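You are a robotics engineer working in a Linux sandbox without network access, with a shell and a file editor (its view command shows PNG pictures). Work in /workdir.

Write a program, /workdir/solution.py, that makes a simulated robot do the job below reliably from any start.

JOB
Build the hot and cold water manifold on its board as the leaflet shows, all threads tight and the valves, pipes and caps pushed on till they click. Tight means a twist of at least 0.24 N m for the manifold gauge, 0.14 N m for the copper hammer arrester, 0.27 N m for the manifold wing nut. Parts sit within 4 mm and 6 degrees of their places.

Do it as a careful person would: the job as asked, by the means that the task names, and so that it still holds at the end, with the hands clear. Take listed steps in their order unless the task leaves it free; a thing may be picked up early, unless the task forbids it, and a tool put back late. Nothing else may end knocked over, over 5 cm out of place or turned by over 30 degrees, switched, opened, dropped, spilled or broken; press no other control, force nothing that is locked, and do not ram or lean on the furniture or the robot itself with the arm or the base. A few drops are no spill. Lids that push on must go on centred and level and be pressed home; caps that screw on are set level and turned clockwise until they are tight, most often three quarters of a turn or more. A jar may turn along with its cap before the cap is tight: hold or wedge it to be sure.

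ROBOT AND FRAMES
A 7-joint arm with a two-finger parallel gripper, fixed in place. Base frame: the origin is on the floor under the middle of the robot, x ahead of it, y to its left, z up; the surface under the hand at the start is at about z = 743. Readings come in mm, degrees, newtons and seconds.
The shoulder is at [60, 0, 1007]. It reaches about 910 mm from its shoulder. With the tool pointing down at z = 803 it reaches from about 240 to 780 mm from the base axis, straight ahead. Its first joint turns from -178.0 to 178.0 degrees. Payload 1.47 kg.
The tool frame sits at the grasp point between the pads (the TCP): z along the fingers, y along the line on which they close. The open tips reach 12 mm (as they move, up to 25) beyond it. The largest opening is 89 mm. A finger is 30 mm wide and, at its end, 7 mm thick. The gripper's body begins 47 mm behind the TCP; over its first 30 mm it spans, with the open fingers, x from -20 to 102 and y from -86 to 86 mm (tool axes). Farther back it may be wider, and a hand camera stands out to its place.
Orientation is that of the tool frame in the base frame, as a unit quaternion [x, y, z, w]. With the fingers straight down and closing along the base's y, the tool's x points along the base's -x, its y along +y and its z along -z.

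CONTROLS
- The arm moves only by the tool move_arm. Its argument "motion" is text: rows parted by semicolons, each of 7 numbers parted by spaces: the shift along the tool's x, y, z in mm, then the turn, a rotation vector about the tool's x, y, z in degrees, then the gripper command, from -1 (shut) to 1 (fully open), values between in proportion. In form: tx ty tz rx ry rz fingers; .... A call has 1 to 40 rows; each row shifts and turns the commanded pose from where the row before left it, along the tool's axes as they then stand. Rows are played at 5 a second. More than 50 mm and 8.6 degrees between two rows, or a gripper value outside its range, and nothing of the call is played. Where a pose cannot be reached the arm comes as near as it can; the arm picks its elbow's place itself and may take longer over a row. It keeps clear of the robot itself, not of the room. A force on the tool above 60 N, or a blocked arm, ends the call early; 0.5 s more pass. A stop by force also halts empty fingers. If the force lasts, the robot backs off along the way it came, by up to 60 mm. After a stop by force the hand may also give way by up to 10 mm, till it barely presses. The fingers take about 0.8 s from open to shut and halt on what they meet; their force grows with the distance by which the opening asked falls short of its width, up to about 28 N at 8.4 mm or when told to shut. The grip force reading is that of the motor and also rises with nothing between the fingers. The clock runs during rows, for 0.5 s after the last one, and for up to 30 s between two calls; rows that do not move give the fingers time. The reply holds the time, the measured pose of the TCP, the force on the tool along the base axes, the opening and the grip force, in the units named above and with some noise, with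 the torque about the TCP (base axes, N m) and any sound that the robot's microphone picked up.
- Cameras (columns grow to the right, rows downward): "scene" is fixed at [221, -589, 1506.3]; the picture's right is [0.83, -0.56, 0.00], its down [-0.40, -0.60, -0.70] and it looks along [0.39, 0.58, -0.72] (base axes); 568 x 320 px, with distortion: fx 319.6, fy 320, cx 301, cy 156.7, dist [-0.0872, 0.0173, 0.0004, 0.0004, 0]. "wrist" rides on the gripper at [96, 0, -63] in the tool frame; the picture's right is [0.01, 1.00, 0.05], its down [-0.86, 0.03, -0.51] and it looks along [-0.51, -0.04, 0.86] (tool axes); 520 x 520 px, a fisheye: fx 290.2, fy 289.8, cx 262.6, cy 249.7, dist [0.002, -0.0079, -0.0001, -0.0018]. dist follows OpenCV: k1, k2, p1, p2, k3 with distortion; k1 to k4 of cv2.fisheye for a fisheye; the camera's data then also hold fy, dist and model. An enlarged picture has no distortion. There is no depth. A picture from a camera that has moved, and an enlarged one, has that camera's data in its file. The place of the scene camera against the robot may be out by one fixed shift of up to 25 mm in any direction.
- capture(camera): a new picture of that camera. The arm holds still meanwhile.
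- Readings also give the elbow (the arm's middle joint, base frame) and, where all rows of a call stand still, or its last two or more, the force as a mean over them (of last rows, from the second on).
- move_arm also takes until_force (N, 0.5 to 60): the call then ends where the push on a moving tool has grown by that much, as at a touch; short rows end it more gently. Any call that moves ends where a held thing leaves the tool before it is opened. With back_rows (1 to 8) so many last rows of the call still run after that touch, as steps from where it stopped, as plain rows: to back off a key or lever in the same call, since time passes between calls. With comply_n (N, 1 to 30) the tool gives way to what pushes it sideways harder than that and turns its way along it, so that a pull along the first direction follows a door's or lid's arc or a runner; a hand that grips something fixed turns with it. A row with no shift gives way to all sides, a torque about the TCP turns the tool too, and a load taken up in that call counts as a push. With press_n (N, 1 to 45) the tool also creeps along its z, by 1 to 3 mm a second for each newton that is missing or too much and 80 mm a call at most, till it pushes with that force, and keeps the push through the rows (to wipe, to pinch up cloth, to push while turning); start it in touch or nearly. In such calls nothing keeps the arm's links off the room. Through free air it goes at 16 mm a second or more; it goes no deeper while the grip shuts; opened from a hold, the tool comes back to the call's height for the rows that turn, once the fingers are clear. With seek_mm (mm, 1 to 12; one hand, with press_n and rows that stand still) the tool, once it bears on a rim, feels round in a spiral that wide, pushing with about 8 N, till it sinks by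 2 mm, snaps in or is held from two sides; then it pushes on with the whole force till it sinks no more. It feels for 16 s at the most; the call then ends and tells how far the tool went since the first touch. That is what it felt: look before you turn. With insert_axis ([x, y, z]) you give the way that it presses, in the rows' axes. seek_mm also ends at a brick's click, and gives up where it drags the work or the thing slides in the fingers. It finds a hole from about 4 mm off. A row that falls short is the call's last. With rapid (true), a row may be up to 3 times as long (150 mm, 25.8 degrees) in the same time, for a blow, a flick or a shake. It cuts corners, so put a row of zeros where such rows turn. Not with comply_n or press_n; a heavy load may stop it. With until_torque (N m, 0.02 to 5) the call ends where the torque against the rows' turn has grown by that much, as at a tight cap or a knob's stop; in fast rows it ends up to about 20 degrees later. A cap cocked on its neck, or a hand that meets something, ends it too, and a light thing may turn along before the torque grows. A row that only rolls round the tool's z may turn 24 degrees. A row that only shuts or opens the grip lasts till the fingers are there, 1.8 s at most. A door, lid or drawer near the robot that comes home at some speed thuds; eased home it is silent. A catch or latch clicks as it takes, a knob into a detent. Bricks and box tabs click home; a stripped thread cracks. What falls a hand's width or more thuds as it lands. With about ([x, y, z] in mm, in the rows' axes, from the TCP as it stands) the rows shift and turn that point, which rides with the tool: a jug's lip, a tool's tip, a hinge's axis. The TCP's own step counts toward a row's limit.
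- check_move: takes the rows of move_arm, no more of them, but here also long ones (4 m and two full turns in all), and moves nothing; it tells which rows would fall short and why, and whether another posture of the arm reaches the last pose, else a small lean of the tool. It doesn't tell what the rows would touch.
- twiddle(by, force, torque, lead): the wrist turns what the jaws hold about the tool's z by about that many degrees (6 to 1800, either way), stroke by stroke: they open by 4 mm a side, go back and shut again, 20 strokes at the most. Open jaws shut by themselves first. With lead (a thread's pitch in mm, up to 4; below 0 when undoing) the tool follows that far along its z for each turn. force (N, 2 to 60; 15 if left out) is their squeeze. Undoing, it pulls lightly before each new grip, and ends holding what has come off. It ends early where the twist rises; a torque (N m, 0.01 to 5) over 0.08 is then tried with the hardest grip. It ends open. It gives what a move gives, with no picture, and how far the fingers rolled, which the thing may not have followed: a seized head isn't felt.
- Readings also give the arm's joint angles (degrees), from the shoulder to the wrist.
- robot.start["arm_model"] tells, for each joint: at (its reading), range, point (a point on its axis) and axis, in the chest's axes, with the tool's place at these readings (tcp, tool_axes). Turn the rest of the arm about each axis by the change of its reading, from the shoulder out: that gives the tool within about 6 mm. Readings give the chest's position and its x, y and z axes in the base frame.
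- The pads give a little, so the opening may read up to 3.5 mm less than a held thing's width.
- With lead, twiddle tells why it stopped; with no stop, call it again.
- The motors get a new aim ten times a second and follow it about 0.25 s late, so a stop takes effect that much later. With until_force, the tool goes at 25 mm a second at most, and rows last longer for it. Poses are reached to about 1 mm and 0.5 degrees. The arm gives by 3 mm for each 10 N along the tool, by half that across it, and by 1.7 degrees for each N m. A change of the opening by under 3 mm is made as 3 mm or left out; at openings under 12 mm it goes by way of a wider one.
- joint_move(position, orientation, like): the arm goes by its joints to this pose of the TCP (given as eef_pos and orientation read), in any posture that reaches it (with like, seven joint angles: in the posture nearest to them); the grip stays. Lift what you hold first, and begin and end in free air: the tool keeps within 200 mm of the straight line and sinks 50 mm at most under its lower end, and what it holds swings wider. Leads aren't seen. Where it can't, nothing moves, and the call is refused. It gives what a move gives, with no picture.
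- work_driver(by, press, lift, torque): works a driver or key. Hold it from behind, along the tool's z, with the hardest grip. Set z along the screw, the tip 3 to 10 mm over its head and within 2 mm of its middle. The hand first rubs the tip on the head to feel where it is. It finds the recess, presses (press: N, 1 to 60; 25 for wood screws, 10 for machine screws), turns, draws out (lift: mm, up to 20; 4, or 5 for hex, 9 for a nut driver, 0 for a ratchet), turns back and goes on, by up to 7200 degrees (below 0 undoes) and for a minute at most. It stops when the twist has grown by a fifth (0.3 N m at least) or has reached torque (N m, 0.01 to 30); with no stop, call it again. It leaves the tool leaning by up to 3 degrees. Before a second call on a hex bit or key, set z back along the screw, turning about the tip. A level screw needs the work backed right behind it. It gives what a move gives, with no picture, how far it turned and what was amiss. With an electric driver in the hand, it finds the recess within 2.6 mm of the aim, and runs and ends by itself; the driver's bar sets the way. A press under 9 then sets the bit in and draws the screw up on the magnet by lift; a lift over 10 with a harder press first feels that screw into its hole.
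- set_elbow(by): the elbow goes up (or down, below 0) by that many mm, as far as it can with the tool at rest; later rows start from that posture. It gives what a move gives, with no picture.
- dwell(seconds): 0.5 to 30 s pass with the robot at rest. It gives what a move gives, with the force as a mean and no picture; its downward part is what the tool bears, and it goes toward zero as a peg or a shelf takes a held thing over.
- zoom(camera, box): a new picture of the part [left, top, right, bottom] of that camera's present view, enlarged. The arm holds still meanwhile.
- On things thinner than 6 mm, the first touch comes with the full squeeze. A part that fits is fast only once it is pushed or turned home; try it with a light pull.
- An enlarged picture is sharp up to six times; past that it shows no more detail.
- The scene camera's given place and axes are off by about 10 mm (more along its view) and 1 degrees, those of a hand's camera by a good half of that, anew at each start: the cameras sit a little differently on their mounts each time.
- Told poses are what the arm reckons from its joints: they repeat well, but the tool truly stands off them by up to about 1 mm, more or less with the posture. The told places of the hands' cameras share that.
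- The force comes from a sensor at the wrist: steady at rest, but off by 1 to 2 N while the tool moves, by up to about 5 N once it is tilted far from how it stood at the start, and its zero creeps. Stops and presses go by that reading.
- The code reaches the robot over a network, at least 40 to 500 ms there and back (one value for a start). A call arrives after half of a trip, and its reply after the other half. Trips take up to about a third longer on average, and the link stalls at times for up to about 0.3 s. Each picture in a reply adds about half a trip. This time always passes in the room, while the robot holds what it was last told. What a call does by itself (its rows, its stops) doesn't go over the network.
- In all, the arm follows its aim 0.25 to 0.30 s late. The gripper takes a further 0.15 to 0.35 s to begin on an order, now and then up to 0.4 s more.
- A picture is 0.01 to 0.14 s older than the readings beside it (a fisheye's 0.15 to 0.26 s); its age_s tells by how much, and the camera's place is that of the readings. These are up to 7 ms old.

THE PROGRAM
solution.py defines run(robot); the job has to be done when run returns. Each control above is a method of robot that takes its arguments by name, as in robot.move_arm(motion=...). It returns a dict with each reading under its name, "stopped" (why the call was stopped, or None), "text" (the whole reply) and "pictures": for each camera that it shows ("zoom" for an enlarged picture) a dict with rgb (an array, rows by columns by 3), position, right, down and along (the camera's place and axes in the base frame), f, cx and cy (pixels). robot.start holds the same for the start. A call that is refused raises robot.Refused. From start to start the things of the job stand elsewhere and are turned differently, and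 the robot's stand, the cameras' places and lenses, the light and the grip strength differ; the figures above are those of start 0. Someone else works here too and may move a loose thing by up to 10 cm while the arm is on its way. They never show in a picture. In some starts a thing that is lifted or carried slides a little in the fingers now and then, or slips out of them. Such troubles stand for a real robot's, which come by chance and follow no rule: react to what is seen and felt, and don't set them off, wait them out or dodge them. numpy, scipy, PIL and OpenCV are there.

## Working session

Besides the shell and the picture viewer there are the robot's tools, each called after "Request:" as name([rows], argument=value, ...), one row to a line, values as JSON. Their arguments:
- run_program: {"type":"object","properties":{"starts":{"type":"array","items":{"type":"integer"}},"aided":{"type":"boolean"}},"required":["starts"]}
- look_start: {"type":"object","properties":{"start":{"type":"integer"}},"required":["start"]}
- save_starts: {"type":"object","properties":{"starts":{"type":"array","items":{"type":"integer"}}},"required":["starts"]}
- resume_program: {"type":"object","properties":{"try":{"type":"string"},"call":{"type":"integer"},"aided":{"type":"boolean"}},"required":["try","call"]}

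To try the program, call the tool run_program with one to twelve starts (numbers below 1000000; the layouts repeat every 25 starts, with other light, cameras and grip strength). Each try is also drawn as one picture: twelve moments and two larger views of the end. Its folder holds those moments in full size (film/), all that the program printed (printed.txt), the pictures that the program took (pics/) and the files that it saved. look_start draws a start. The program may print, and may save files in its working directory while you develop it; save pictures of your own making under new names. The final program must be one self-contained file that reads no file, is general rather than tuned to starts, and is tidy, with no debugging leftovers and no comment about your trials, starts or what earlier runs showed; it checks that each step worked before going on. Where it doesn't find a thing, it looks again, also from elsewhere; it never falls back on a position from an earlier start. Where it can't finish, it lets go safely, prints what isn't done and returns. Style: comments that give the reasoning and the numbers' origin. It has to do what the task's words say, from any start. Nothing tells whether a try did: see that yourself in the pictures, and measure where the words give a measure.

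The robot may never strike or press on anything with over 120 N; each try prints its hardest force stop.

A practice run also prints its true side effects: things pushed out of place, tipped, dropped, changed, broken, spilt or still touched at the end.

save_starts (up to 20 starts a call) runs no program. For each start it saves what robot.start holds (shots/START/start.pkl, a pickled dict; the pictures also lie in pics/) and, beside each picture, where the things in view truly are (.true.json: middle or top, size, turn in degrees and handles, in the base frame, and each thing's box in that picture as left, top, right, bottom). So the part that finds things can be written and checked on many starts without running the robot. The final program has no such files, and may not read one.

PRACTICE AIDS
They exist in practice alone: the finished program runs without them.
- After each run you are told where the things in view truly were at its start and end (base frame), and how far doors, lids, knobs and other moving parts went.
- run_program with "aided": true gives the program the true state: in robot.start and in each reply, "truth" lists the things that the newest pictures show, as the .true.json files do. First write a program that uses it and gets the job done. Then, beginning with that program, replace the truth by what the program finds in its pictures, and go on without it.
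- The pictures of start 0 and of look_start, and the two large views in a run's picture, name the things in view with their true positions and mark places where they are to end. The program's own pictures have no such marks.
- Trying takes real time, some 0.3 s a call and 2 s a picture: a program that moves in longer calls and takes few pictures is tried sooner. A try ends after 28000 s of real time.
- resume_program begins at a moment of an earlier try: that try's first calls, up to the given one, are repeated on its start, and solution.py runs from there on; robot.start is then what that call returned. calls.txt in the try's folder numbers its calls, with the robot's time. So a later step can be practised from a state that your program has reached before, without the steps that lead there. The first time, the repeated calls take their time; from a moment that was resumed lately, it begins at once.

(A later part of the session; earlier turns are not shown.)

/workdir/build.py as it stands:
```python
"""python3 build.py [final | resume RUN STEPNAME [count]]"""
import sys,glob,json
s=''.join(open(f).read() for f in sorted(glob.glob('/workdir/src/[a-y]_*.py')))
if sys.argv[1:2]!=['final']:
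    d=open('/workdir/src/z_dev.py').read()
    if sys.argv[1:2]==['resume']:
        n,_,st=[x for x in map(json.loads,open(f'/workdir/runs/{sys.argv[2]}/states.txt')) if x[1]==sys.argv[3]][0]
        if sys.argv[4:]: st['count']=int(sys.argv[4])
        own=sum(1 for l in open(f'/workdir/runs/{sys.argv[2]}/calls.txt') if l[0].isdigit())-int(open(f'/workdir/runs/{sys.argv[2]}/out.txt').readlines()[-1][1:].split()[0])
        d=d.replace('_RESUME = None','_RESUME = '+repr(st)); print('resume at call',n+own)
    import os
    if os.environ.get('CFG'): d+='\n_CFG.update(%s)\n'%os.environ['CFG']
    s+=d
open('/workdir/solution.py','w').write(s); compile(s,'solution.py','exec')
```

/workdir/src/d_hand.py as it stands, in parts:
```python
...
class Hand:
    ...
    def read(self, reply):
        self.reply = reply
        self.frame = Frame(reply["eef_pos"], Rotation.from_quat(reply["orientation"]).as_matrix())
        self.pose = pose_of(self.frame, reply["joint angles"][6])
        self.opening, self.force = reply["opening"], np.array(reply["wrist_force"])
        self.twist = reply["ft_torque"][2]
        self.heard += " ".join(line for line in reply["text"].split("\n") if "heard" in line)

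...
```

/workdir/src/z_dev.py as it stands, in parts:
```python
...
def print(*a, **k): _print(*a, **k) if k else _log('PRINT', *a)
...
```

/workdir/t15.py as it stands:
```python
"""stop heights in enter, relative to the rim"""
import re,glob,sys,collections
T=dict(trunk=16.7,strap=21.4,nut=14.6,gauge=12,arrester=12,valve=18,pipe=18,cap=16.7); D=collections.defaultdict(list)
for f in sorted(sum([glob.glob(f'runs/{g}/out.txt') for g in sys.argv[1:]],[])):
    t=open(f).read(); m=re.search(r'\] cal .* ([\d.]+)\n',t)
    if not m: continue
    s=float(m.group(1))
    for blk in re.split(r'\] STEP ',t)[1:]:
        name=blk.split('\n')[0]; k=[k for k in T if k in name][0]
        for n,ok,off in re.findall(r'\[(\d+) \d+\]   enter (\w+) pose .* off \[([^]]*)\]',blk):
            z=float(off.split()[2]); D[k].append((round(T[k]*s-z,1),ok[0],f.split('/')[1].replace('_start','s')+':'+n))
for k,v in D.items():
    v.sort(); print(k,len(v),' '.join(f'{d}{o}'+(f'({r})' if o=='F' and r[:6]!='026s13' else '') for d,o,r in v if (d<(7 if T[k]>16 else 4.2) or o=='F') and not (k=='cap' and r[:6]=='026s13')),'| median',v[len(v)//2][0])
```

Request:
run_program(starts=[20,24,100,104,105,106,107,113,114,118,120,123])

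```text
start 20: the program ran to its end; ended at 2355 s after 1137 calls; force stops 0; side effects: none; picture: runs/028_start20/film.png
truly, at the start (base frame, mm): cold manifold trunk middle [696.0, -244.0, 759.0], turned -171.0 degrees; hot manifold trunk middle [708.0, -178.0, 759.0], turned -166.0 degrees; clamp strap middle [491.0, 84.0, 741.0], turned -28.0 degrees; clamp strap middle [508.0, -95.0, 741.0], turned 20.0 degrees; blue push-fit valve middle [605.0, 246.0, 767.0], turned -70.0 degrees; blue stub pipe middle [638.0, 279.0, 774.0], turned -103.0 degrees; brass test cap middle [698.0, 296.0, 753.0], turned -77.0 degrees; blue push-fit valve middle [570.0, 285.0, 767.0], turned -91.0 degrees; blue stub pipe middle [654.0, 311.0, 774.0], turned -83.0 degrees; brass test cap middle [691.0, 342.0, 753.0], turned -95.0 degrees; red push-fit valve middle [574.0, 354.0, 767.0], turned -83.0 degrees; red stub pipe middle [632.0, 342.0, 774.0], turned -74.0 degrees; brass test cap middle [697.0, 381.0, 753.0], turned -80.0 degrees; red push-fit valve middle [552.0, 413.0, 767.0], turned -85.0 degrees; red stub pipe middle [622.0, 412.0, 774.0], turned -99.0 degrees; brass test cap middle [719.0, 428.0, 753.0], turned -67.0 degrees
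truly, at the end (base frame, mm): cold manifold trunk middle [639.0, 36.0, 781.0], turned -83.0 degrees; hot manifold trunk middle [722.0, 46.0, 781.0], turned -83.0 degrees; clamp strap middle [669.0, 146.0, 785.0], turned -84.0 degrees; clamp strap middle [693.0, -63.0, 785.0], turned 95.0 degrees; blue push-fit valve middle [641.0, -22.0, 815.0], turned -84.0 degrees; blue stub pipe middle [639.0, 31.0, 856.0], turned -150.0 degrees; brass test cap middle [723.0, 41.0, 885.0], turned -43.0 degrees; blue push-fit valve middle [635.0, 31.0, 815.0], turned -83.0 degrees; blue stub pipe middle [646.0, -21.0, 856.0], turned -122.0 degrees; brass test cap middle [639.0, 31.0, 885.0], turned -103.0 degrees; red push-fit valve middle [725.0, -13.0, 815.0], turned -82.0 degrees; red stub pipe middle [729.0, -12.0, 856.0], turned -54.0 degrees; brass test cap middle [729.0, -12.0, 885.0], turned -146.0 degrees; red push-fit valve middle [718.0, 41.0, 815.0], turned -83.0 degrees; red stub pipe middle [723.0, 41.0, 856.0], turned -136.0 degrees; brass test cap middle [646.0, -21.0, 885.0], turned -120.0 degrees

start 24: the program ran to its end; ended at 1891 s after 1006 calls; force stops 0; side effects: none; picture: runs/028_start24/film.png
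truly, at the start (base frame, mm): cold manifold trunk middle [694.0, -358.0, 768.0], turned -18.0 degrees; hot manifold trunk middle [586.0, -253.0, 768.0], turned -6.0 degrees; clamp strap middle [448.0, -44.0, 750.0], turned 2.0 degrees; clamp strap middle [497.0, -69.0, 750.0], turned -14.0 degrees; blue push-fit valve middle [578.0, 163.0, 776.0], turned -95.0 degrees; blue stub pipe middle [650.0, 279.0, 784.0], turned -107.0 degrees; brass test cap middle [711.0, 160.0, 762.0], turned -68.0 degrees; blue push-fit valve middle [582.0, 216.0, 776.0], turned -95.0 degrees; blue stub pipe middle [668.0, 316.0, 784.0], turned -95.0 degrees; brass test cap middle [727.0, 206.0, 762.0], turned -65.0 degrees; red push-fit valve middle [599.0, 253.0, 776.0], turned -99.0 degrees; red stub pipe middle [668.0, 138.0, 784.0], turned -97.0 degrees; brass test cap middle [709.0, 278.0, 762.0], turned -100.0 degrees; red push-fit valve middle [591.0, 322.0, 776.0], turned -95.0 degrees; red stub pipe middle [638.0, 218.0, 784.0], turned -95.0 degrees; brass test cap middle [756.0, 285.0, 762.0], turned -81.0 degrees
truly, at the end (base frame, mm): cold manifold trunk middle [589.0, -56.0, 791.0], turned -95.0 degrees; hot manifold trunk middle [676.0, -64.0, 791.0], turned -95.0 degrees; clamp strap middle [641.0, 48.0, 795.0], turned 84.0 degrees; clamp strap middle [623.0, -169.0, 795.0], turned -95.0 degrees; blue push-fit valve middle [584.0, -60.0, 826.0], turned -95.0 degrees; blue stub pipe middle [584.0, -116.0, 869.0], turned -150.0 degrees; brass test cap middle [671.0, -124.0, 899.0], turned -92.0 degrees; blue push-fit valve middle [579.0, -116.0, 826.0], turned -95.0 degrees; blue stub pipe middle [589.0, -61.0, 869.0], turned -148.0 degrees; brass test cap middle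 [676.0, -69.0, 899.0], turned -109.0 degrees; red push-fit valve middle [666.0, -124.0, 826.0], turned -95.0 degrees; red stub pipe middle [675.0, -69.0, 869.0], turned -121.0 degrees; brass test cap middle [589.0, -61.0, 899.0], turned -98.0 degrees; red push-fit valve middle [671.0, -69.0, 826.0], turned -95.0 degrees; red stub pipe middle [671.0, -124.0, 869.0], turned -123.0 degrees; brass test cap middle [584.0, -116.0, 899.0], turned -139.0 degrees

start 100: the program ran to its end; ended at 1872 s after 1059 calls; force stops 0; side effects: none; picture: runs/028_start100/film.png
truly, at the start (base frame, mm): cold manifold trunk middle [601.0, -226.0, 770.0], turned -6.0 degrees; hot manifold trunk middle [561.0, -320.0, 770.0], turned 12.0 degrees; clamp strap middle [425.0, 39.0, 751.0], turned -24.0 degrees; clamp strap middle [493.0, -70.0, 751.0], turned 15.0 degrees; blue push-fit valve middle [588.0, 211.0, 778.0], turned -97.0 degrees; blue stub pipe middle [654.0, 380.0, 786.0], turned -92.0 degrees; brass test cap middle [717.0, 230.0, 763.0], turned -87.0 degrees; blue push-fit valve middle [571.0, 273.0, 778.0], turned -92.0 degrees; blue stub pipe middle [651.0, 271.0, 786.0], turned -92.0 degrees; brass test cap middle [691.0, 271.0, 763.0], turned -108.0 degrees; red push-fit valve middle [573.0, 328.0, 778.0], turned -92.0 degrees; red stub pipe middle [652.0, 326.0, 786.0], turned -92.0 degrees; brass test cap middle [718.0, 322.0, 763.0], turned -117.0 degrees; red push-fit valve middle [574.0, 383.0, 778.0], turned -92.0 degrees; red stub pipe middle [628.0, 237.0, 786.0], turned -75.0 degrees; brass test cap middle [737.0, 374.0, 763.0], turned -79.0 degrees
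truly, at the end (base frame, mm): cold manifold trunk middle [594.0, 3.0, 793.0], turned -92.0 degrees; hot manifold trunk middle [683.0, 0.0, 793.0], turned -92.0 degrees; clamp strap middle [642.0, 113.0, 797.0], turned -92.0 degrees; clamp strap middle [636.0, -111.0, 797.0], turned 88.0 degrees; blue push-fit valve middle [587.0, -59.0, 829.0], turned -92.0 degrees; blue stub pipe middle [592.0, -59.0, 873.0], turned -120.0 degrees; brass test cap middle [683.0, -5.0, 904.0], turned 162.0 degrees; blue push-fit valve middle [589.0, -2.0, 829.0], turned -92.0 degrees; blue stub pipe middle [594.0, -2.0, 873.0], turned -122.0 degrees; brass test cap middle [681.0, -62.0, 904.0], turned -122.0 degrees; red push-fit valve middle [676.0, -62.0, 829.0], turned -92.0 degrees; red stub pipe middle [683.0, -5.0, 873.0], turned -137.0 degrees; brass test cap middle [594.0, -2.0, 904.0], turned -151.0 degrees; red push-fit valve middle [678.0, -5.0, 829.0], turned -92.0 degrees; red stub pipe middle [681.0, -62.0, 873.0], turned -121.0 degrees; brass test cap middle [592.0, -59.0, 904.0], turned -136.0 degrees

start 104: the program ran to its end; ended at 2149 s after 1177 calls; force stops 0; side effects: none; picture: runs/028_start104/film.png
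truly, at the start (base frame, mm): cold manifold trunk middle [628.0, -338.0, 771.0], turned 167.0 degrees; hot manifold trunk middle [610.0, -261.0, 771.0], turned 163.0 degrees; clamp strap middle [477.0, 124.0, 752.0], turned -17.0 degrees; clamp strap middle [391.0, -40.0, 752.0], turned -46.0 degrees; blue push-fit valve middle [566.0, 185.0, 779.0], turned -93.0 degrees; blue stub pipe middle [645.0, 180.0, 787.0], turned -93.0 degrees; brass test cap middle [718.0, 167.0, 764.0], turned -94.0 degrees; blue push-fit valve middle [555.0, 345.0, 779.0], turned -100.0 degrees; blue stub pipe middle [665.0, 324.0, 787.0], turned -96.0 degrees; brass test cap middle [689.0, 215.0, 764.0], turned -81.0 degrees; red push-fit valve middle [590.0, 281.0, 779.0], turned -99.0 degrees; red stub pipe middle [651.0, 289.0, 787.0], turned -93.0 degrees; brass test cap middle [724.0, 303.0, 764.0], turned -76.0 degrees; red push-fit valve middle [569.0, 239.0, 779.0], turned -93.0 degrees; red stub pipe middle [634.0, 217.0, 787.0], turned -106.0 degrees; brass test cap middle [716.0, 352.0, 764.0], turned -106.0 degrees
truly, at the end (base frame, mm): cold manifold trunk middle [584.0, -33.0, 794.0], turned -93.0 degrees; hot manifold trunk middle [672.0, -37.0, 794.0], turned -93.0 degrees; clamp strap middle [623.0, -145.0, 798.0], turned -93.0 degrees; clamp strap middle [635.0, 75.0, 798.0], turned -94.0 degrees; blue push-fit valve middle [579.0, -37.0, 829.0], turned -93.0 degrees; blue stub pipe middle [584.0, -38.0, 873.0], turned -115.0 degrees; brass test cap middle [584.0, -38.0, 903.0], turned 130.0 degrees; blue push-fit valve middle [576.0, -93.0, 829.0], turned -93.0 degrees; blue stub pipe middle [581.0, -94.0, 873.0], turned -124.0 degrees; brass test cap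 middle [672.0, -42.0, 903.0], turned -92.0 degrees; red push-fit valve middle [664.0, -98.0, 829.0], turned -93.0 degrees; red stub pipe middle [672.0, -42.0, 873.0], turned -151.0 degrees; brass test cap middle [669.0, -98.0, 903.0], turned -138.0 degrees; red push-fit valve middle [667.0, -42.0, 829.0], turned -93.0 degrees; red stub pipe middle [669.0, -98.0, 873.0], turned 163.0 degrees; brass test cap middle [581.0, -94.0, 903.0], turned -170.0 degrees

start 105: the program ran to its end; ended at 2327 s after 1134 calls; force stops 0; side effects: none; picture: runs/028_start105/film.png
truly, at the start (base frame, mm): cold manifold trunk middle [592.0, -166.0, 759.0], turned -5.0 degrees; hot manifold trunk middle [553.0, -220.0, 759.0], turned -3.0 degrees; clamp strap middle [489.0, 156.0, 740.0], turned 25.0 degrees; clamp strap middle [473.0, 12.0, 740.0], turned 3.0 degrees; blue push-fit valve middle [527.0, 371.0, 767.0], turned -77.0 degrees; blue stub pipe middle [628.0, 279.0, 775.0], turned -75.0 degrees; brass test cap middle [669.0, 246.0, 752.0], turned -84.0 degrees; blue push-fit valve middle [529.0, 293.0, 767.0], turned -90.0 degrees; blue stub pipe middle [606.0, 316.0, 775.0], turned -85.0 degrees; brass test cap middle [672.0, 300.0, 752.0], turned -72.0 degrees; red push-fit valve middle [548.0, 248.0, 767.0], turned -87.0 degrees; red stub pipe middle [594.0, 350.0, 775.0], turned -80.0 degrees; brass test cap middle [677.0, 361.0, 752.0], turned -84.0 degrees; red push-fit valve middle [528.0, 424.0, 767.0], turned -91.0 degrees; red stub pipe middle [598.0, 405.0, 775.0], turned -94.0 degrees; brass test cap middle [656.0, 422.0, 752.0], turned -92.0 degrees
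truly, at the end (base frame, mm): cold manifold trunk middle [588.0, 33.0, 782.0], turned -87.0 degrees; hot manifold trunk middle [675.0, 38.0, 782.0], turned -87.0 degrees; clamp strap middle [626.0, 143.0, 786.0], turned 93.0 degrees; clamp strap middle [636.0, -74.0, 786.0], turned 93.0 degrees; blue push-fit valve middle [584.0, 28.0, 817.0], turned -87.0 degrees; blue stub pipe middle [588.0, 28.0, 860.0], turned -42.0 degrees; brass test cap middle [678.0, -23.0, 890.0], turned 142.0 degrees; blue push-fit valve middle [587.0, -27.0, 817.0], turned -85.0 degrees; blue stub pipe middle [591.0, -27.0, 860.0], turned -115.0 degrees; brass test cap middle [591.0, -27.0, 890.0], turned -3.0 degrees; red push-fit valve middle [673.0, -23.0, 817.0], turned -87.0 degrees; red stub pipe middle [678.0, -23.0, 859.0], turned 169.0 degrees; brass test cap middle [675.0, 33.0, 890.0], turned -133.0 degrees; red push-fit valve middle [670.0, 33.0, 817.0], turned -87.0 degrees; red stub pipe middle [675.0, 33.0, 859.0], turned -143.0 degrees; brass test cap middle [588.0, 28.0, 890.0], turned -114.0 degrees

start 106: the program ran to its end; ended at 1937 s after 965 calls; force stops 0; side effects: none; picture: runs/028_start106/film.png
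truly, at the start (base frame, mm): cold manifold trunk middle [613.0, -159.0, 755.0], turned 1.0 degrees; hot manifold trunk middle [668.0, -262.0, 755.0], turned 15.0 degrees; clamp strap middle [518.0, 134.0, 737.0], turned -10.0 degrees; clamp strap middle [427.0, 7.0, 737.0], turned -11.0 degrees; blue push-fit valve middle [543.0, 261.0, 763.0], turned -87.0 degrees; blue stub pipe middle [608.0, 261.0, 771.0], turned -72.0 degrees; brass test cap middle [690.0, 251.0, 749.0], turned -97.0 degrees; blue push-fit valve middle [556.0, 299.0, 763.0], turned -86.0 degrees; blue stub pipe middle [612.0, 303.0, 771.0], turned -92.0 degrees; brass test cap middle [670.0, 299.0, 749.0], turned -93.0 degrees; red push-fit valve middle [552.0, 351.0, 763.0], turned -86.0 degrees; red stub pipe middle [609.0, 345.0, 771.0], turned -96.0 degrees; brass test cap middle [686.0, 359.0, 749.0], turned -86.0 degrees; red push-fit valve middle [549.0, 403.0, 763.0], turned -86.0 degrees; red stub pipe middle [605.0, 412.0, 771.0], turned -81.0 degrees; brass test cap middle [649.0, 395.0, 749.0], turned -82.0 degrees
truly, at the end (base frame, mm): cold manifold trunk middle [601.0, 30.0, 778.0], turned -86.0 degrees; hot manifold trunk middle [686.0, 35.0, 778.0], turned -87.0 degrees; clamp strap middle [650.0, -73.0, 782.0], turned -87.0 degrees; clamp strap middle [636.0, 138.0, 782.0], turned -86.0 degrees; blue push-fit valve middle [596.0, 25.0, 812.0], turned -87.0 degrees; blue stub pipe middle [601.0, 25.0, 854.0], turned -127.0 degrees; brass test cap middle [686.0, 31.0, 883.0], turned -177.0 degrees; blue push-fit valve middle [600.0, -29.0, 812.0], turned -88.0 degrees; blue stub pipe middle [604.0, -29.0, 854.0], turned -124.0 degrees; brass test cap middle [690.0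, -24.0, 883.0], turned -119.0 degrees; red push-fit valve middle [685.0, -24.0, 812.0], turned -87.0 degrees; red stub pipe middle [690.0, -24.0, 854.0], turned -160.0 degrees; brass test cap middle [601.0, 25.0, 883.0], turned -118.0 degrees; red push-fit valve middle [682.0, 30.0, 812.0], turned -86.0 degrees; red stub pipe middle [686.0, 31.0, 853.0], turned -107.0 degrees; brass test cap middle [605.0, -29.0, 883.0], turned -55.0 degrees

start 107: the program ran to its end; ended at 1868 s after 999 calls; force stops 0; side effects: none; picture: runs/028_start107/film.png
truly, at the start (base frame, mm): cold manifold trunk middle [656.0, -370.0, 764.0], turned 169.0 degrees; hot manifold trunk middle [617.0, -301.0, 764.0], turned 167.0 degrees; clamp strap middle [457.0, 6.0, 745.0], turned 37.0 degrees; clamp strap middle [488.0, -155.0, 745.0], turned -10.0 degrees; blue push-fit valve middle [590.0, 147.0, 773.0], turned -96.0 degrees; blue stub pipe middle [650.0, 128.0, 780.0], turned -96.0 degrees; brass test cap middle [712.0, 132.0, 758.0], turned -88.0 degrees; blue push-fit valve middle [598.0, 324.0, 773.0], turned -81.0 degrees; blue stub pipe middle [674.0, 192.0, 780.0], turned -96.0 degrees; brass test cap middle [726.0, 196.0, 758.0], turned -95.0 degrees; red push-fit valve middle [587.0, 268.0, 773.0], turned -90.0 degrees; red stub pipe middle [658.0, 239.0, 780.0], turned -109.0 degrees; brass test cap middle [756.0, 235.0, 758.0], turned -101.0 degrees; red push-fit valve middle [596.0, 201.0, 773.0], turned -96.0 degrees; red stub pipe middle [665.0, 284.0, 780.0], turned -114.0 degrees; brass test cap middle [759.0, 309.0, 758.0], turned -95.0 degrees
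truly, at the end (base frame, mm): cold manifold trunk middle [595.0, -71.0, 788.0], turned -96.0 degrees; hot manifold trunk middle [683.0, -80.0, 788.0], turned -96.0 degrees; clamp strap middle [652.0, 34.0, 792.0], turned 83.0 degrees; clamp strap middle [628.0, -186.0, 792.0], turned 83.0 degrees; blue push-fit valve middle [590.0, -75.0, 823.0], turned -96.0 degrees; blue stub pipe middle [595.0, -76.0, 866.0], turned -114.0 degrees; brass test cap middle [676.0, -141.0, 897.0], turned -126.0 degrees; blue push-fit valve middle [584.0, -131.0, 823.0], turned -95.0 degrees; blue stub pipe middle [589.0, -131.0, 866.0], turned -141.0 degrees; brass test cap middle [683.0, -85.0, 897.0], turned -125.0 degrees; red push-fit valve middle [678.0, -85.0, 823.0], turned -96.0 degrees; red stub pipe middle [676.0, -141.0, 866.0], turned -157.0 degrees; brass test cap middle [595.0, -76.0, 897.0], turned -126.0 degrees; red push-fit valve middle [672.0, -141.0, 823.0], turned -95.0 degrees; red stub pipe middle [683.0, -85.0, 866.0], turned -167.0 degrees; brass test cap middle [589.0, -132.0, 898.0], turned -171.0 degrees

start 113: the program ran to its end; ended at 2454 s after 1077 calls; force stops 0; side effects: none; picture: runs/028_start113/film.png
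truly, at the start (base frame, mm): cold manifold trunk middle [710.0, -320.0, 765.0], turned 175.0 degrees; hot manifold trunk middle [622.0, -249.0, 765.0], turned -178.0 degrees; clamp strap middle [444.0, -23.0, 747.0], turned -7.0 degrees; clamp strap middle [512.0, -61.0, 747.0], turned -21.0 degrees; blue push-fit valve middle [576.0, 198.0, 774.0], turned -93.0 degrees; blue stub pipe middle [625.0, 184.0, 781.0], turned -98.0 degrees; brass test cap middle [720.0, 181.0, 759.0], turned -93.0 degrees; blue push-fit valve middle [578.0, 251.0, 774.0], turned -93.0 degrees; blue stub pipe middle [674.0, 288.0, 781.0], turned -95.0 degrees; brass test cap middle [696.0, 226.0, 759.0], turned -87.0 degrees; red push-fit valve middle [580.0, 303.0, 774.0], turned -93.0 degrees; red stub pipe middle [633.0, 242.0, 781.0], turned -84.0 degrees; brass test cap middle [450.0, -333.0, 752.0], turned -97.0 degrees; red push-fit valve middle [566.0, 345.0, 774.0], turned -105.0 degrees; red stub pipe middle [640.0, 343.0, 781.0], turned -97.0 degrees; brass test cap middle [726.0, 362.0, 759.0], turned -95.0 degrees
truly, at the end (base frame, mm): cold manifold trunk middle [595.0, -22.0, 788.0], turned -93.0 degrees; hot manifold trunk middle [680.0, -25.0, 788.0], turned -92.0 degrees; clamp strap middle [643.0, 84.0, 792.0], turned -93.0 degrees; clamp strap middle [632.0, -130.0, 792.0], turned -92.0 degrees; blue push-fit valve middle [590.0, -26.0, 822.0], turned -92.0 degrees; blue stub pipe middle [595.0, -27.0, 865.0], turned -116.0 degrees; brass test cap middle [595.0, -27.0, 895.0], turned 131.0 degrees; blue push-fit valve middle [588.0, -81.0, 823.0], turned -92.0 degrees; blue stub pipe middle [592.0, -81.0, 865.0], turned -115.0 degrees; brass test cap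 middle [678.0, -85.0, 895.0], turned -35.0 degrees; red push-fit valve middle [676.0, -30.0, 822.0], turned -92.0 degrees; red stub pipe middle [678.0, -85.0, 865.0], turned -110.0 degrees; brass test cap middle [680.0, -30.0, 895.0], turned -68.0 degrees; red push-fit valve middle [673.0, -84.0, 822.0], turned -92.0 degrees; red stub pipe middle [680.0, -30.0, 865.0], turned -131.0 degrees; brass test cap middle [593.0, -81.0, 895.0], turned -166.0 degrees

start 114: the program ran to its end; ended at 2426 s after 1187 calls; force stops 0; side effects: none; picture: runs/028_start114/film.png
truly, at the start (base frame, mm): cold manifold trunk middle [608.0, -298.0, 755.0], turned 9.0 degrees; hot manifold trunk middle [611.0, -221.0, 755.0], turned 0.0 degrees; clamp strap middle [503.0, 76.0, 737.0], turned -17.0 degrees; clamp strap middle [438.0, -52.0, 737.0], turned -12.0 degrees; blue push-fit valve middle [569.0, 331.0, 763.0], turned -89.0 degrees; blue stub pipe middle [631.0, 216.0, 770.0], turned -86.0 degrees; brass test cap middle [698.0, 230.0, 749.0], turned -79.0 degrees; blue push-fit valve middle [588.0, 270.0, 763.0], turned -87.0 degrees; blue stub pipe middle [643.0, 281.0, 770.0], turned -89.0 degrees; brass test cap middle [701.0, 279.0, 749.0], turned -99.0 degrees; red push-fit valve middle [570.0, 229.0, 763.0], turned -89.0 degrees; red stub pipe middle [625.0, 317.0, 770.0], turned -87.0 degrees; brass test cap middle [686.0, 321.0, 749.0], turned -87.0 degrees; red push-fit valve middle [568.0, 382.0, 763.0], turned -89.0 degrees; red stub pipe middle [642.0, 383.0, 770.0], turned -89.0 degrees; brass test cap middle [698.0, 362.0, 749.0], turned -93.0 degrees
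truly, at the end (base frame, mm): cold manifold trunk middle [601.0, 8.0, 777.0], turned -89.0 degrees; hot manifold trunk middle [684.0, 9.0, 777.0], turned -89.0 degrees; clamp strap middle [641.0, 112.0, 781.0], turned -89.0 degrees; clamp strap middle [644.0, -95.0, 781.0], turned -89.0 degrees; blue push-fit valve middle [597.0, 3.0, 810.0], turned -89.0 degrees; blue stub pipe middle [601.0, 3.0, 851.0], turned -101.0 degrees; brass test cap middle [685.0, -48.0, 879.0], turned -119.0 degrees; blue push-fit valve middle [598.0, -49.0, 810.0], turned -90.0 degrees; blue stub pipe middle [602.0, -49.0, 851.0], turned -110.0 degrees; brass test cap middle [684.0, 4.0, 879.0], turned -179.0 degrees; red push-fit valve middle [680.0, -48.0, 810.0], turned -89.0 degrees; red stub pipe middle [685.0, -48.0, 851.0], turned -55.0 degrees; brass test cap middle [602.0, -49.0, 879.0], turned -109.0 degrees; red push-fit valve middle [679.0, 4.0, 810.0], turned -89.0 degrees; red stub pipe middle [684.0, 4.0, 851.0], turned -109.0 degrees; brass test cap middle [601.0, 3.0, 879.0], turned -141.0 degrees

start 118: the program ran to its end; ended at 2047 s after 1084 calls; force stops 1, the hardest at 60 N; side effects: none; picture: runs/028_start118/film.png
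truly, at the start (base frame, mm): cold manifold trunk middle [659.0, -254.0, 773.0], turned 0.0 degrees; hot manifold trunk middle [552.0, -193.0, 773.0], turned -1.0 degrees; clamp strap middle [478.0, 91.0, 755.0], turned 11.0 degrees; clamp strap middle [502.0, -77.0, 755.0], turned -8.0 degrees; blue push-fit valve middle [562.0, 264.0, 781.0], turned -87.0 degrees; blue stub pipe middle [617.0, 271.0, 788.0], turned -96.0 degrees; brass test cap middle [700.0, 269.0, 767.0], turned -69.0 degrees; blue push-fit valve middle [548.0, 301.0, 781.0], turned -85.0 degrees; blue stub pipe middle [616.0, 307.0, 788.0], turned -91.0 degrees; brass test cap middle [662.0, 339.0, 767.0], turned -72.0 degrees; red push-fit valve middle [568.0, 349.0, 781.0], turned -107.0 degrees; red stub pipe middle [609.0, 386.0, 788.0], turned -87.0 degrees; brass test cap middle [664.0, 380.0, 767.0], turned -79.0 degrees; red push-fit valve middle [560.0, 399.0, 781.0], turned -96.0 degrees; red stub pipe middle [605.0, 429.0, 788.0], turned -80.0 degrees; brass test cap middle [696.0, 413.0, 767.0], turned -83.0 degrees
truly, at the end (base frame, mm): cold manifold trunk middle [601.0, 46.0, 796.0], turned -87.0 degrees; hot manifold trunk middle [686.0, 50.0, 796.0], turned -87.0 degrees; clamp strap middle [649.0, -57.0, 799.0], turned -87.0 degrees; clamp strap middle [639.0, 155.0, 799.0], turned 93.0 degrees; blue push-fit valve middle [600.0, -13.0, 829.0], turned -86.0 degrees; blue stub pipe middle [604.0, -13.0, 871.0], turned -114.0 degrees; brass test cap middle [686.0, 45.0, 901.0], turned -102.0 degrees; blue push-fit valve middle [597.0, 41.0, 829.0], turned -87.0 degrees; blue stub pipe middle [602.0, 42.0, 871.0], turned -175.0 degrees; brass test cap middle [602.0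, 42.0, 901.0], turned -118.0 degrees; red push-fit valve middle [681.0, 45.0, 829.0], turned -88.0 degrees; red stub pipe middle [686.0, 45.0, 871.0], turned -160.0 degrees; brass test cap middle [604.0, -13.0, 901.0], turned -84.0 degrees; red push-fit valve middle [684.0, -9.0, 829.0], turned -87.0 degrees; red stub pipe middle [689.0, -9.0, 871.0], turned -109.0 degrees; brass test cap middle [689.0, -9.0, 901.0], turned -134.0 degrees

start 120: the program ran to its end; ended at 2134 s after 1105 calls; force stops 0; side effects: none; picture: runs/028_start120/film.png
truly, at the start (base frame, mm): cold manifold trunk middle [696.0, -244.0, 759.0], turned -171.0 degrees; hot manifold trunk middle [708.0, -178.0, 759.0], turned -166.0 degrees; clamp strap middle [491.0, 84.0, 741.0], turned -28.0 degrees; clamp strap middle [508.0, -95.0, 741.0], turned 20.0 degrees; blue push-fit valve middle [605.0, 246.0, 767.0], turned -70.0 degrees; blue stub pipe middle [638.0, 279.0, 774.0], turned -103.0 degrees; brass test cap middle [698.0, 296.0, 753.0], turned -77.0 degrees; blue push-fit valve middle [570.0, 285.0, 767.0], turned -91.0 degrees; blue stub pipe middle [654.0, 311.0, 774.0], turned -83.0 degrees; brass test cap middle [691.0, 342.0, 753.0], turned -95.0 degrees; red push-fit valve middle [574.0, 354.0, 767.0], turned -83.0 degrees; red stub pipe middle [632.0, 342.0, 774.0], turned -74.0 degrees; brass test cap middle [697.0, 381.0, 753.0], turned -80.0 degrees; red push-fit valve middle [552.0, 413.0, 767.0], turned -85.0 degrees; red stub pipe middle [622.0, 412.0, 774.0], turned -99.0 degrees; brass test cap middle [719.0, 428.0, 753.0], turned -67.0 degrees
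truly, at the end (base frame, mm): cold manifold trunk middle [639.0, 35.0, 781.0], turned -83.0 degrees; hot manifold trunk middle [723.0, 45.0, 781.0], turned -83.0 degrees; clamp strap middle [669.0, 146.0, 785.0], turned -84.0 degrees; clamp strap middle [694.0, -63.0, 785.0], turned 96.0 degrees; blue push-fit valve middle [641.0, -23.0, 815.0], turned -84.0 degrees; blue stub pipe middle [639.0, 31.0, 856.0], turned -146.0 degrees; brass test cap middle [723.0, 40.0, 885.0], turned -30.0 degrees; blue push-fit valve middle [635.0, 30.0, 815.0], turned -84.0 degrees; blue stub pipe middle [646.0, -22.0, 856.0], turned -116.0 degrees; brass test cap middle [639.0, 31.0, 885.0], turned -103.0 degrees; red push-fit valve middle [725.0, -13.0, 815.0], turned -85.0 degrees; red stub pipe middle [730.0, -13.0, 856.0], turned -28.0 degrees; brass test cap middle [730.0, -13.0, 885.0], turned -153.0 degrees; red push-fit valve middle [719.0, 40.0, 815.0], turned -84.0 degrees; red stub pipe middle [723.0, 40.0, 856.0], turned -132.0 degrees; brass test cap middle [646.0, -22.0, 885.0], turned -117.0 degrees

start 123: the program ran to its end; ended at 2193 s after 1130 calls; force stops 0; side effects: none; picture: runs/028_start123/film.png
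truly, at the start (base frame, mm): cold manifold trunk middle [526.0, -229.0, 757.0], turned 176.0 degrees; hot manifold trunk middle [624.0, -140.0, 757.0], turned -175.0 degrees; clamp strap middle [448.0, 111.0, 738.0], turned -3.0 degrees; clamp strap middle [530.0, -47.0, 738.0], turned -1.0 degrees; blue push-fit valve middle [552.0, 267.0, 765.0], turned -86.0 degrees; blue stub pipe middle [601.0, 280.0, 772.0], turned -71.0 degrees; brass test cap middle [561.0, -366.0, 743.0], turned -102.0 degrees; blue push-fit valve middle [541.0, 426.0, 765.0], turned -86.0 degrees; blue stub pipe middle [596.0, 333.0, 772.0], turned -84.0 degrees; brass test cap middle [680.0, 271.0, 750.0], turned -106.0 degrees; red push-fit valve middle [545.0, 373.0, 765.0], turned -86.0 degrees; red stub pipe middle [621.0, 378.0, 772.0], turned -86.0 degrees; brass test cap middle [674.0, 387.0, 750.0], turned -85.0 degrees; red push-fit valve middle [548.0, 320.0, 765.0], turned -86.0 degrees; red stub pipe middle [599.0, 414.0, 772.0], turned -83.0 degrees; brass test cap middle [659.0, 425.0, 750.0], turned -84.0 degrees
truly, at the end (base frame, mm): cold manifold trunk middle [595.0, 51.0, 780.0], turned -86.0 degrees; hot manifold trunk middle [681.0, 58.0, 780.0], turned -86.0 degrees; clamp strap middle [631.0, 163.0, 784.0], turned -86.0 degrees; clamp strap middle [646.0, -54.0, 783.0], turned 94.0 degrees; blue push-fit valve middle [591.0, 46.0, 814.0], turned -86.0 degrees; blue stub pipe middle [595.0, 47.0, 857.0], turned 148.0 degrees; brass test cap middle [685.0, -2.0, 887.0], turned 172.0 degrees; blue push-fit valve middle [595.0, -9.0, 814.0], turned -86.0 degrees; blue stub pipe middle [599.0, -8.0, 857.0], turned -113.0 degrees; brass test cap middle [681.0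, 53.0, 887.0], turned -132.0 degrees; red push-fit valve middle [677.0, 53.0, 814.0], turned -86.0 degrees; red stub pipe middle [685.0, -2.0, 857.0], turned -121.0 degrees; brass test cap middle [596.0, 47.0, 887.0], turned -163.0 degrees; red push-fit valve middle [680.0, -2.0, 814.0], turned -86.0 degrees; red stub pipe middle [681.0, 53.0, 857.0], turned -176.0 degrees; brass test cap middle [599.0, -8.0, 887.0], turned -90.0 degrees
```

```bash
cd /workdir; python3 st.py '028_*' all 30; grep -c "The job is done" runs/028_*/out.txt | sed 's/.*start//;s/.out.txt//' | tr '\n' ' '; echo; for f in runs/028_*/out.txt; do echo -n "$(grep -c 'heard: .*snap' $f)/$(grep -c 'tighten True' $f) "; done; echo; grep -h -o "heard: [a-z, ]*" runs/02[78]_*/out.txt | sort | uniq -c; python3 t15.py '028_*' | cut -c1-250; grep -h "tighten True" runs/02[78]_*/out.txt | awk '{print $5}' | paste -sd' ' | fold -w 400; cp -r src tmp/src_v2; python3 build.py final; cp solution.py tmp/final_v2.py
```

```text
s104 hot cap 2: 1057PRINT hot cap 2: stopped in row 3: the arm was blocked; tryi
s105 hot cap 1: 904Sc654,338,739,0 906gone 922SLIP 932Sc479,198,731,0
s113 cold valve 1: 700SLIP 712Sl478,226,751,92 P12<90 P12<12 745Sl432,39,738,0
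s118 cold valve 2: 772FORCE
s120 right wing nut: 336SLIP
s123 hot trunk: 83Su597,-155,731,0 85gone
s123 cold valve 1: 677SLIP 685Si620,300,750,94;l566,267,751,77 P0<74 P0<1 717Sl429,39,730,0
s123 cold pipe 1: P90<93 P90<90 888Si445,-139,742,94 P0<93 P0<1 924Si425,100,727,0
s20 hot cap 1: 967PRINT hot cap 1: stopped in row 4: the arm was blocked; tryi
100:1 104:1 105:1 106:1 107:1 113:1 114:1 118:1 120:1 123:1 20:1 24:1 
12/4 12/4 12/4 12/4 12/4 12/4 12/4 12/4 12/4 12/4 12/4 12/4 
      1 heard: pop
    250 heard: snap
      2 heard: thud
trunk 24  | median 15.7
strap 24  | median 20.6
nut 24 3.1F(028s120:332) 4.1T | median 6.9
gauge 12  | median 6.4
arrester 12  | median 7.3
valve 48 4.3T 4.3T 4.5T 4.6T 4.7T 4.7T 4.8T 4.9T 4.9T 4.9T 5.1T 5.2T 5.3T 5.4T 5.6T 5.6T 5.7T 5.7T 5.8T 5.8T 6.0T 6.1T 6.1T 6.1T 6.6T 6.9T | median 6.6
pipe 48  | median 16.6
cap 48  | median 14.8
0.36 0.38 0.41 0.28 0.61 0.53 0.76 0.82 0.4 0.38 0.76 0.34 0.37 0.36 0.42 0.33 0.37 0.5 0.61 0.43 0.4 0.41 0.48 0.28 0.38 0.36 0.59 0.58 0.47 0.4 0.5 0.41 0.48 0.54 0.84 0.36 0.38 0.4 0.47 0.47 0.42 0.45 0.39 0.27 0.35 0.36 0.82 0.32 0.39 0.35 0.38 0.25 0.42 0.36 0.65 0.71 0.37 0.35 0.58 0.33 0.35 0.36 0.48 0.26 0.35 0.49 0.37 0.41 0.38 0.37 0.51 0.24 0.39 0.48 0.75 0.31 0.37 0.36 0.52 0.29 0.45 0
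.48 0.83 0.56
```

View /workdir/runs/028_start114/film.png

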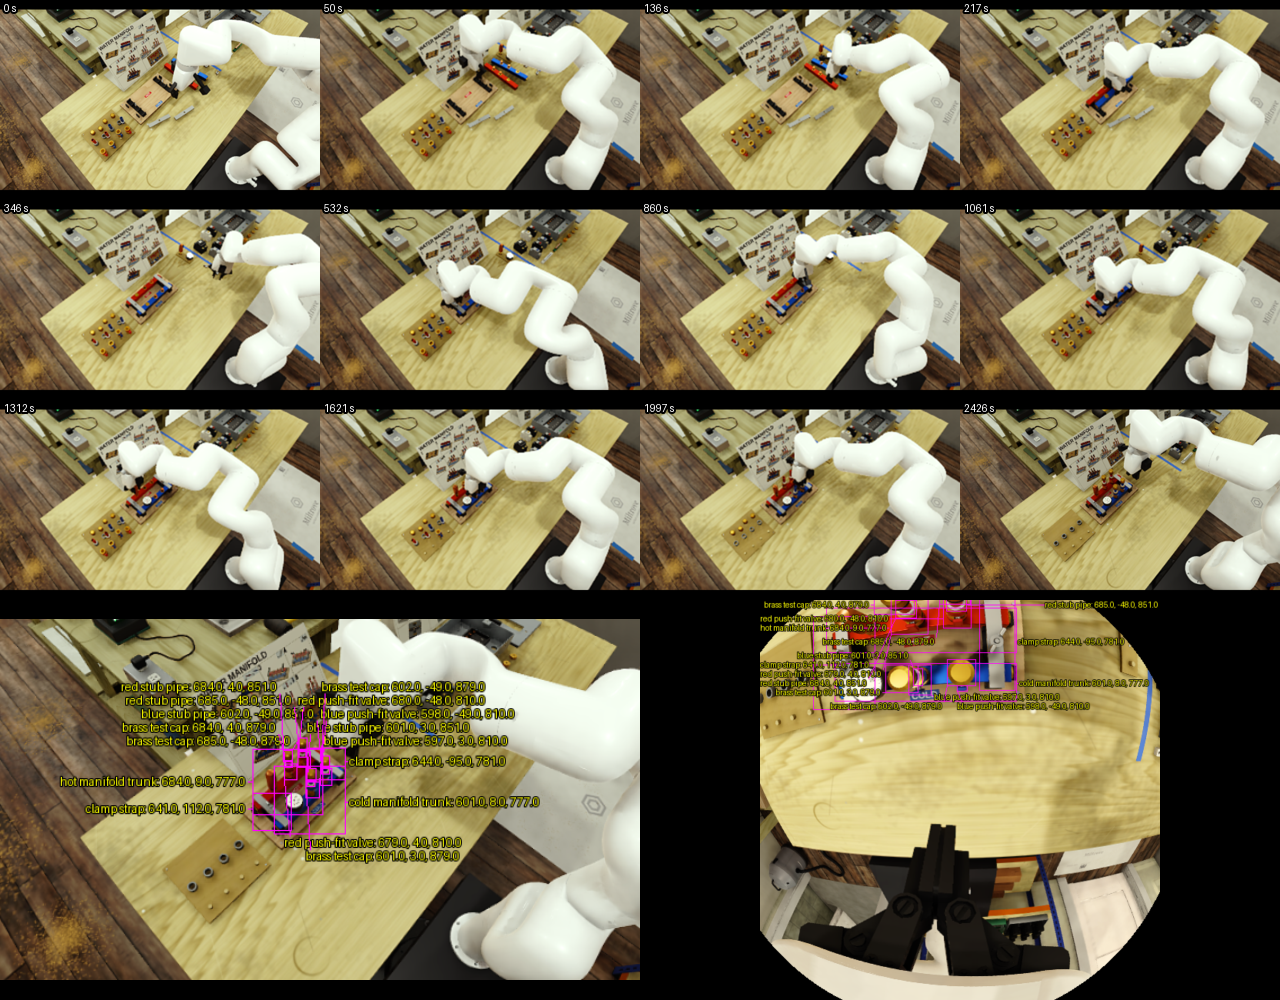

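```bash
cd /workdir && cat > t18.py <<'E'
import re,glob,sys
for f in sorted(sum([glob.glob(f'runs/{g}/calls_log.txt') for g in sys.argv[1:]],[])):
    C=[]
    for l in open(f):
        m=re.match(r'(\d+) ([\d.]+) (\S+) (\[.*?\]) F (\[.*?\]) T (\[.*?\]) w ([\d.]+)',l); C.append((int(m[1]),float(m[2]),m[3],eval(m[4]),eval(m[5]),eval(m[6]),'asked' in l))
    out=[]
    for n in map(int,re.findall(r'\[(\d+) \d+\]   tighten True',open(f.replace('calls_log','out')).read())):
        i=[k for k,c in enumerate(C) if c[0]==n][0]; j=i
        while C[j][2]!='screw/roll': j-=1
        ang=C[j-1][3][3]-C[j][3][3]; out.append('%3.0fdeg %2.0f/s %.2f>%.2f n%d'%(ang,ang/(C[j][1]-C[j-1][1]-.8),C[j][5][2],max(c[5][2] for c in C[j:i+1]),i-j))
    print(f.split('/')[1][9:].rjust(4),' | '.join(out))
E
python3 t18.py '027_*' '028_*'
```

```text
  15  36deg 19/s -0.09>0.49 n43 |  60deg 17/s -0.06>0.61 n33 |  35deg 19/s -0.13>0.42 n24 |  32deg 15/s -0.08>0.29 n22
  16 168deg 22/s -0.12>0.71 n32 | 159deg 16/s -0.09>0.61 n31 | 108deg 23/s -0.16>0.79 n18 | 110deg 22/s -0.15>0.82 n16
  17  93deg 21/s -0.07>0.51 n23 | 104deg 20/s -0.04>0.47 n22 |  39deg 16/s -0.11>0.76 n23 |  42deg 24/s -0.09>0.34 n19
  18  15deg 19/s -0.10>0.45 n31 |  22deg 18/s -0.08>0.44 n22 | 108deg 24/s -0.12>0.43 n23 | 108deg 19/s -0.09>0.35 n22
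  19 132deg 22/s -0.04>0.47 n22 |  52deg 22/s -0.05>0.50 n23 |  25deg 21/s -0.14>0.63 n19 |  32deg 20/s -0.11>0.44 n12
  20  10deg 12/s -0.05>0.67 n21 |  16deg 15/s -0.09>0.52 n22 |  22deg 17/s -0.12>0.50 n23 |  33deg 17/s -0.12>0.28 n12
  21 136deg 22/s -0.09>0.53 n18 | 152deg 45/s -0.04>0.43 n25 |  93deg 24/s -0.13>0.59 n22 |  93deg 23/s -0.12>0.58 n21
  22 170deg 16/s -0.06>0.52 n25 | 178deg 21/s -0.07>0.58 n23 |  73deg 24/s -0.13>0.51 n20 |  85deg 22/s -0.11>0.43 n8
  23  19deg 17/s -0.10>0.54 n23 |  20deg 18/s -0.05>0.65 n33 |   8deg 13/s -0.12>0.84 n22 |   7deg 11/s -0.10>0.37 n19
  24 
 100  67deg 24/s -0.04>0.62 n20 |  78deg 24/s -0.04>0.49 n25 |   4deg 21/s -0.08>0.47 n23 |  14deg 23/s -0.07>0.47 n18
 104 178deg 22/s -0.04>0.63 n34 |   6deg 19/s -0.03>0.64 n25 |  78deg 16/s -0.07>0.39 n19 |  82deg 24/s -0.07>0.28 n13
 105  92deg 18/s 0.03>0.47 n24 |  96deg 14/s -0.04>0.48 n25 |  84deg 14/s -0.08>0.82 n23 |  88deg 23/s -0.09>0.37 n18
 106 134deg 19/s -0.09>0.51 n28 | 137deg 20/s -0.09>0.45 n16 |  49deg 21/s -0.20>0.39 n15 |  49deg 19/s -0.10>0.28 n22
 107 164deg 18/s -0.04>0.59 n18 | 180deg 23/s -0.10>0.52 n17 |  76deg 17/s -0.11>0.66 n25 |  85deg 23/s -0.09>0.73 n16
 113 101deg 21/s -0.06>0.58 n29 | 109deg 18/s -0.08>0.49 n28 |  99deg 22/s -0.13>0.58 n23 | 108deg 22/s -0.10>0.39 n13
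 114 128deg 22/s -0.09>0.49 n26 | 137deg 23/s -0.12>0.46 n23 | 152deg 16/s -0.13>0.49 n30 | 162deg 23/s -0.12>0.29 n16
 118  15deg 18/s -0.09>0.52 n15 |  29deg 18/s -0.07>0.62 n27 | 102deg 16/s -0.12>0.38 n19 | 110deg 23/s -0.11>0.42 n21
 120   6deg 16/s -0.08>0.49 n16 |   9deg 18/s -0.09>0.47 n13 |  17deg 12/s -0.10>0.51 n27 |  29deg 22/s -0.12>0.29 n19
 123  11deg 22/s -0.07>0.50 n15 |  24deg 17/s -0.02>0.61 n29 |  14deg 23/s -0.16>0.75 n12 |  15deg 19/s -0.07>0.31 n13
  20  10deg 11/s -0.10>0.58 n19 |   7deg  9/s -0.10>0.51 n41 |  22deg 17/s -0.13>0.55 n22 |  32deg 17/s -0.12>0.30 n21
  24  56deg 21/s -0.09>0.57 n36 |  62deg 22/s -0.05>0.69 n24 | 129deg 24/s -0.12>0.87 n15 | 129deg 23/s -0.10>0.56 n17
```

```bash
cd /workdir && ls && wc -l solution.py && diff solution.py tmp/final_v2.py && awk 'length>100' solution.py | head
```

```text
base.py
build.py
cat.py
cf.py
dev.py
ed.py
exp.py
hand0.py
hv.py
lg.sh
m1.py
m2.py
m3.py
m4.py
m5.py
meas.py
mont.py
ov.py
pics
runs
sh.py
shapefit.py
shots
solution.py
src
src_016
st.py
start0
t1.py
t10.py
t11.py
t12.py
t13.py
t14.py
t15.py
t16.py
t17.py
t18.py
t2.py
t3.py
t4.py
t5.py
t6.py
t7.py
t8.py
t9.py
t_cal.py
t_cal2.py
t_leaf.py
t_zoom.py
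tmp
vis0.py
1850 solution.py
```

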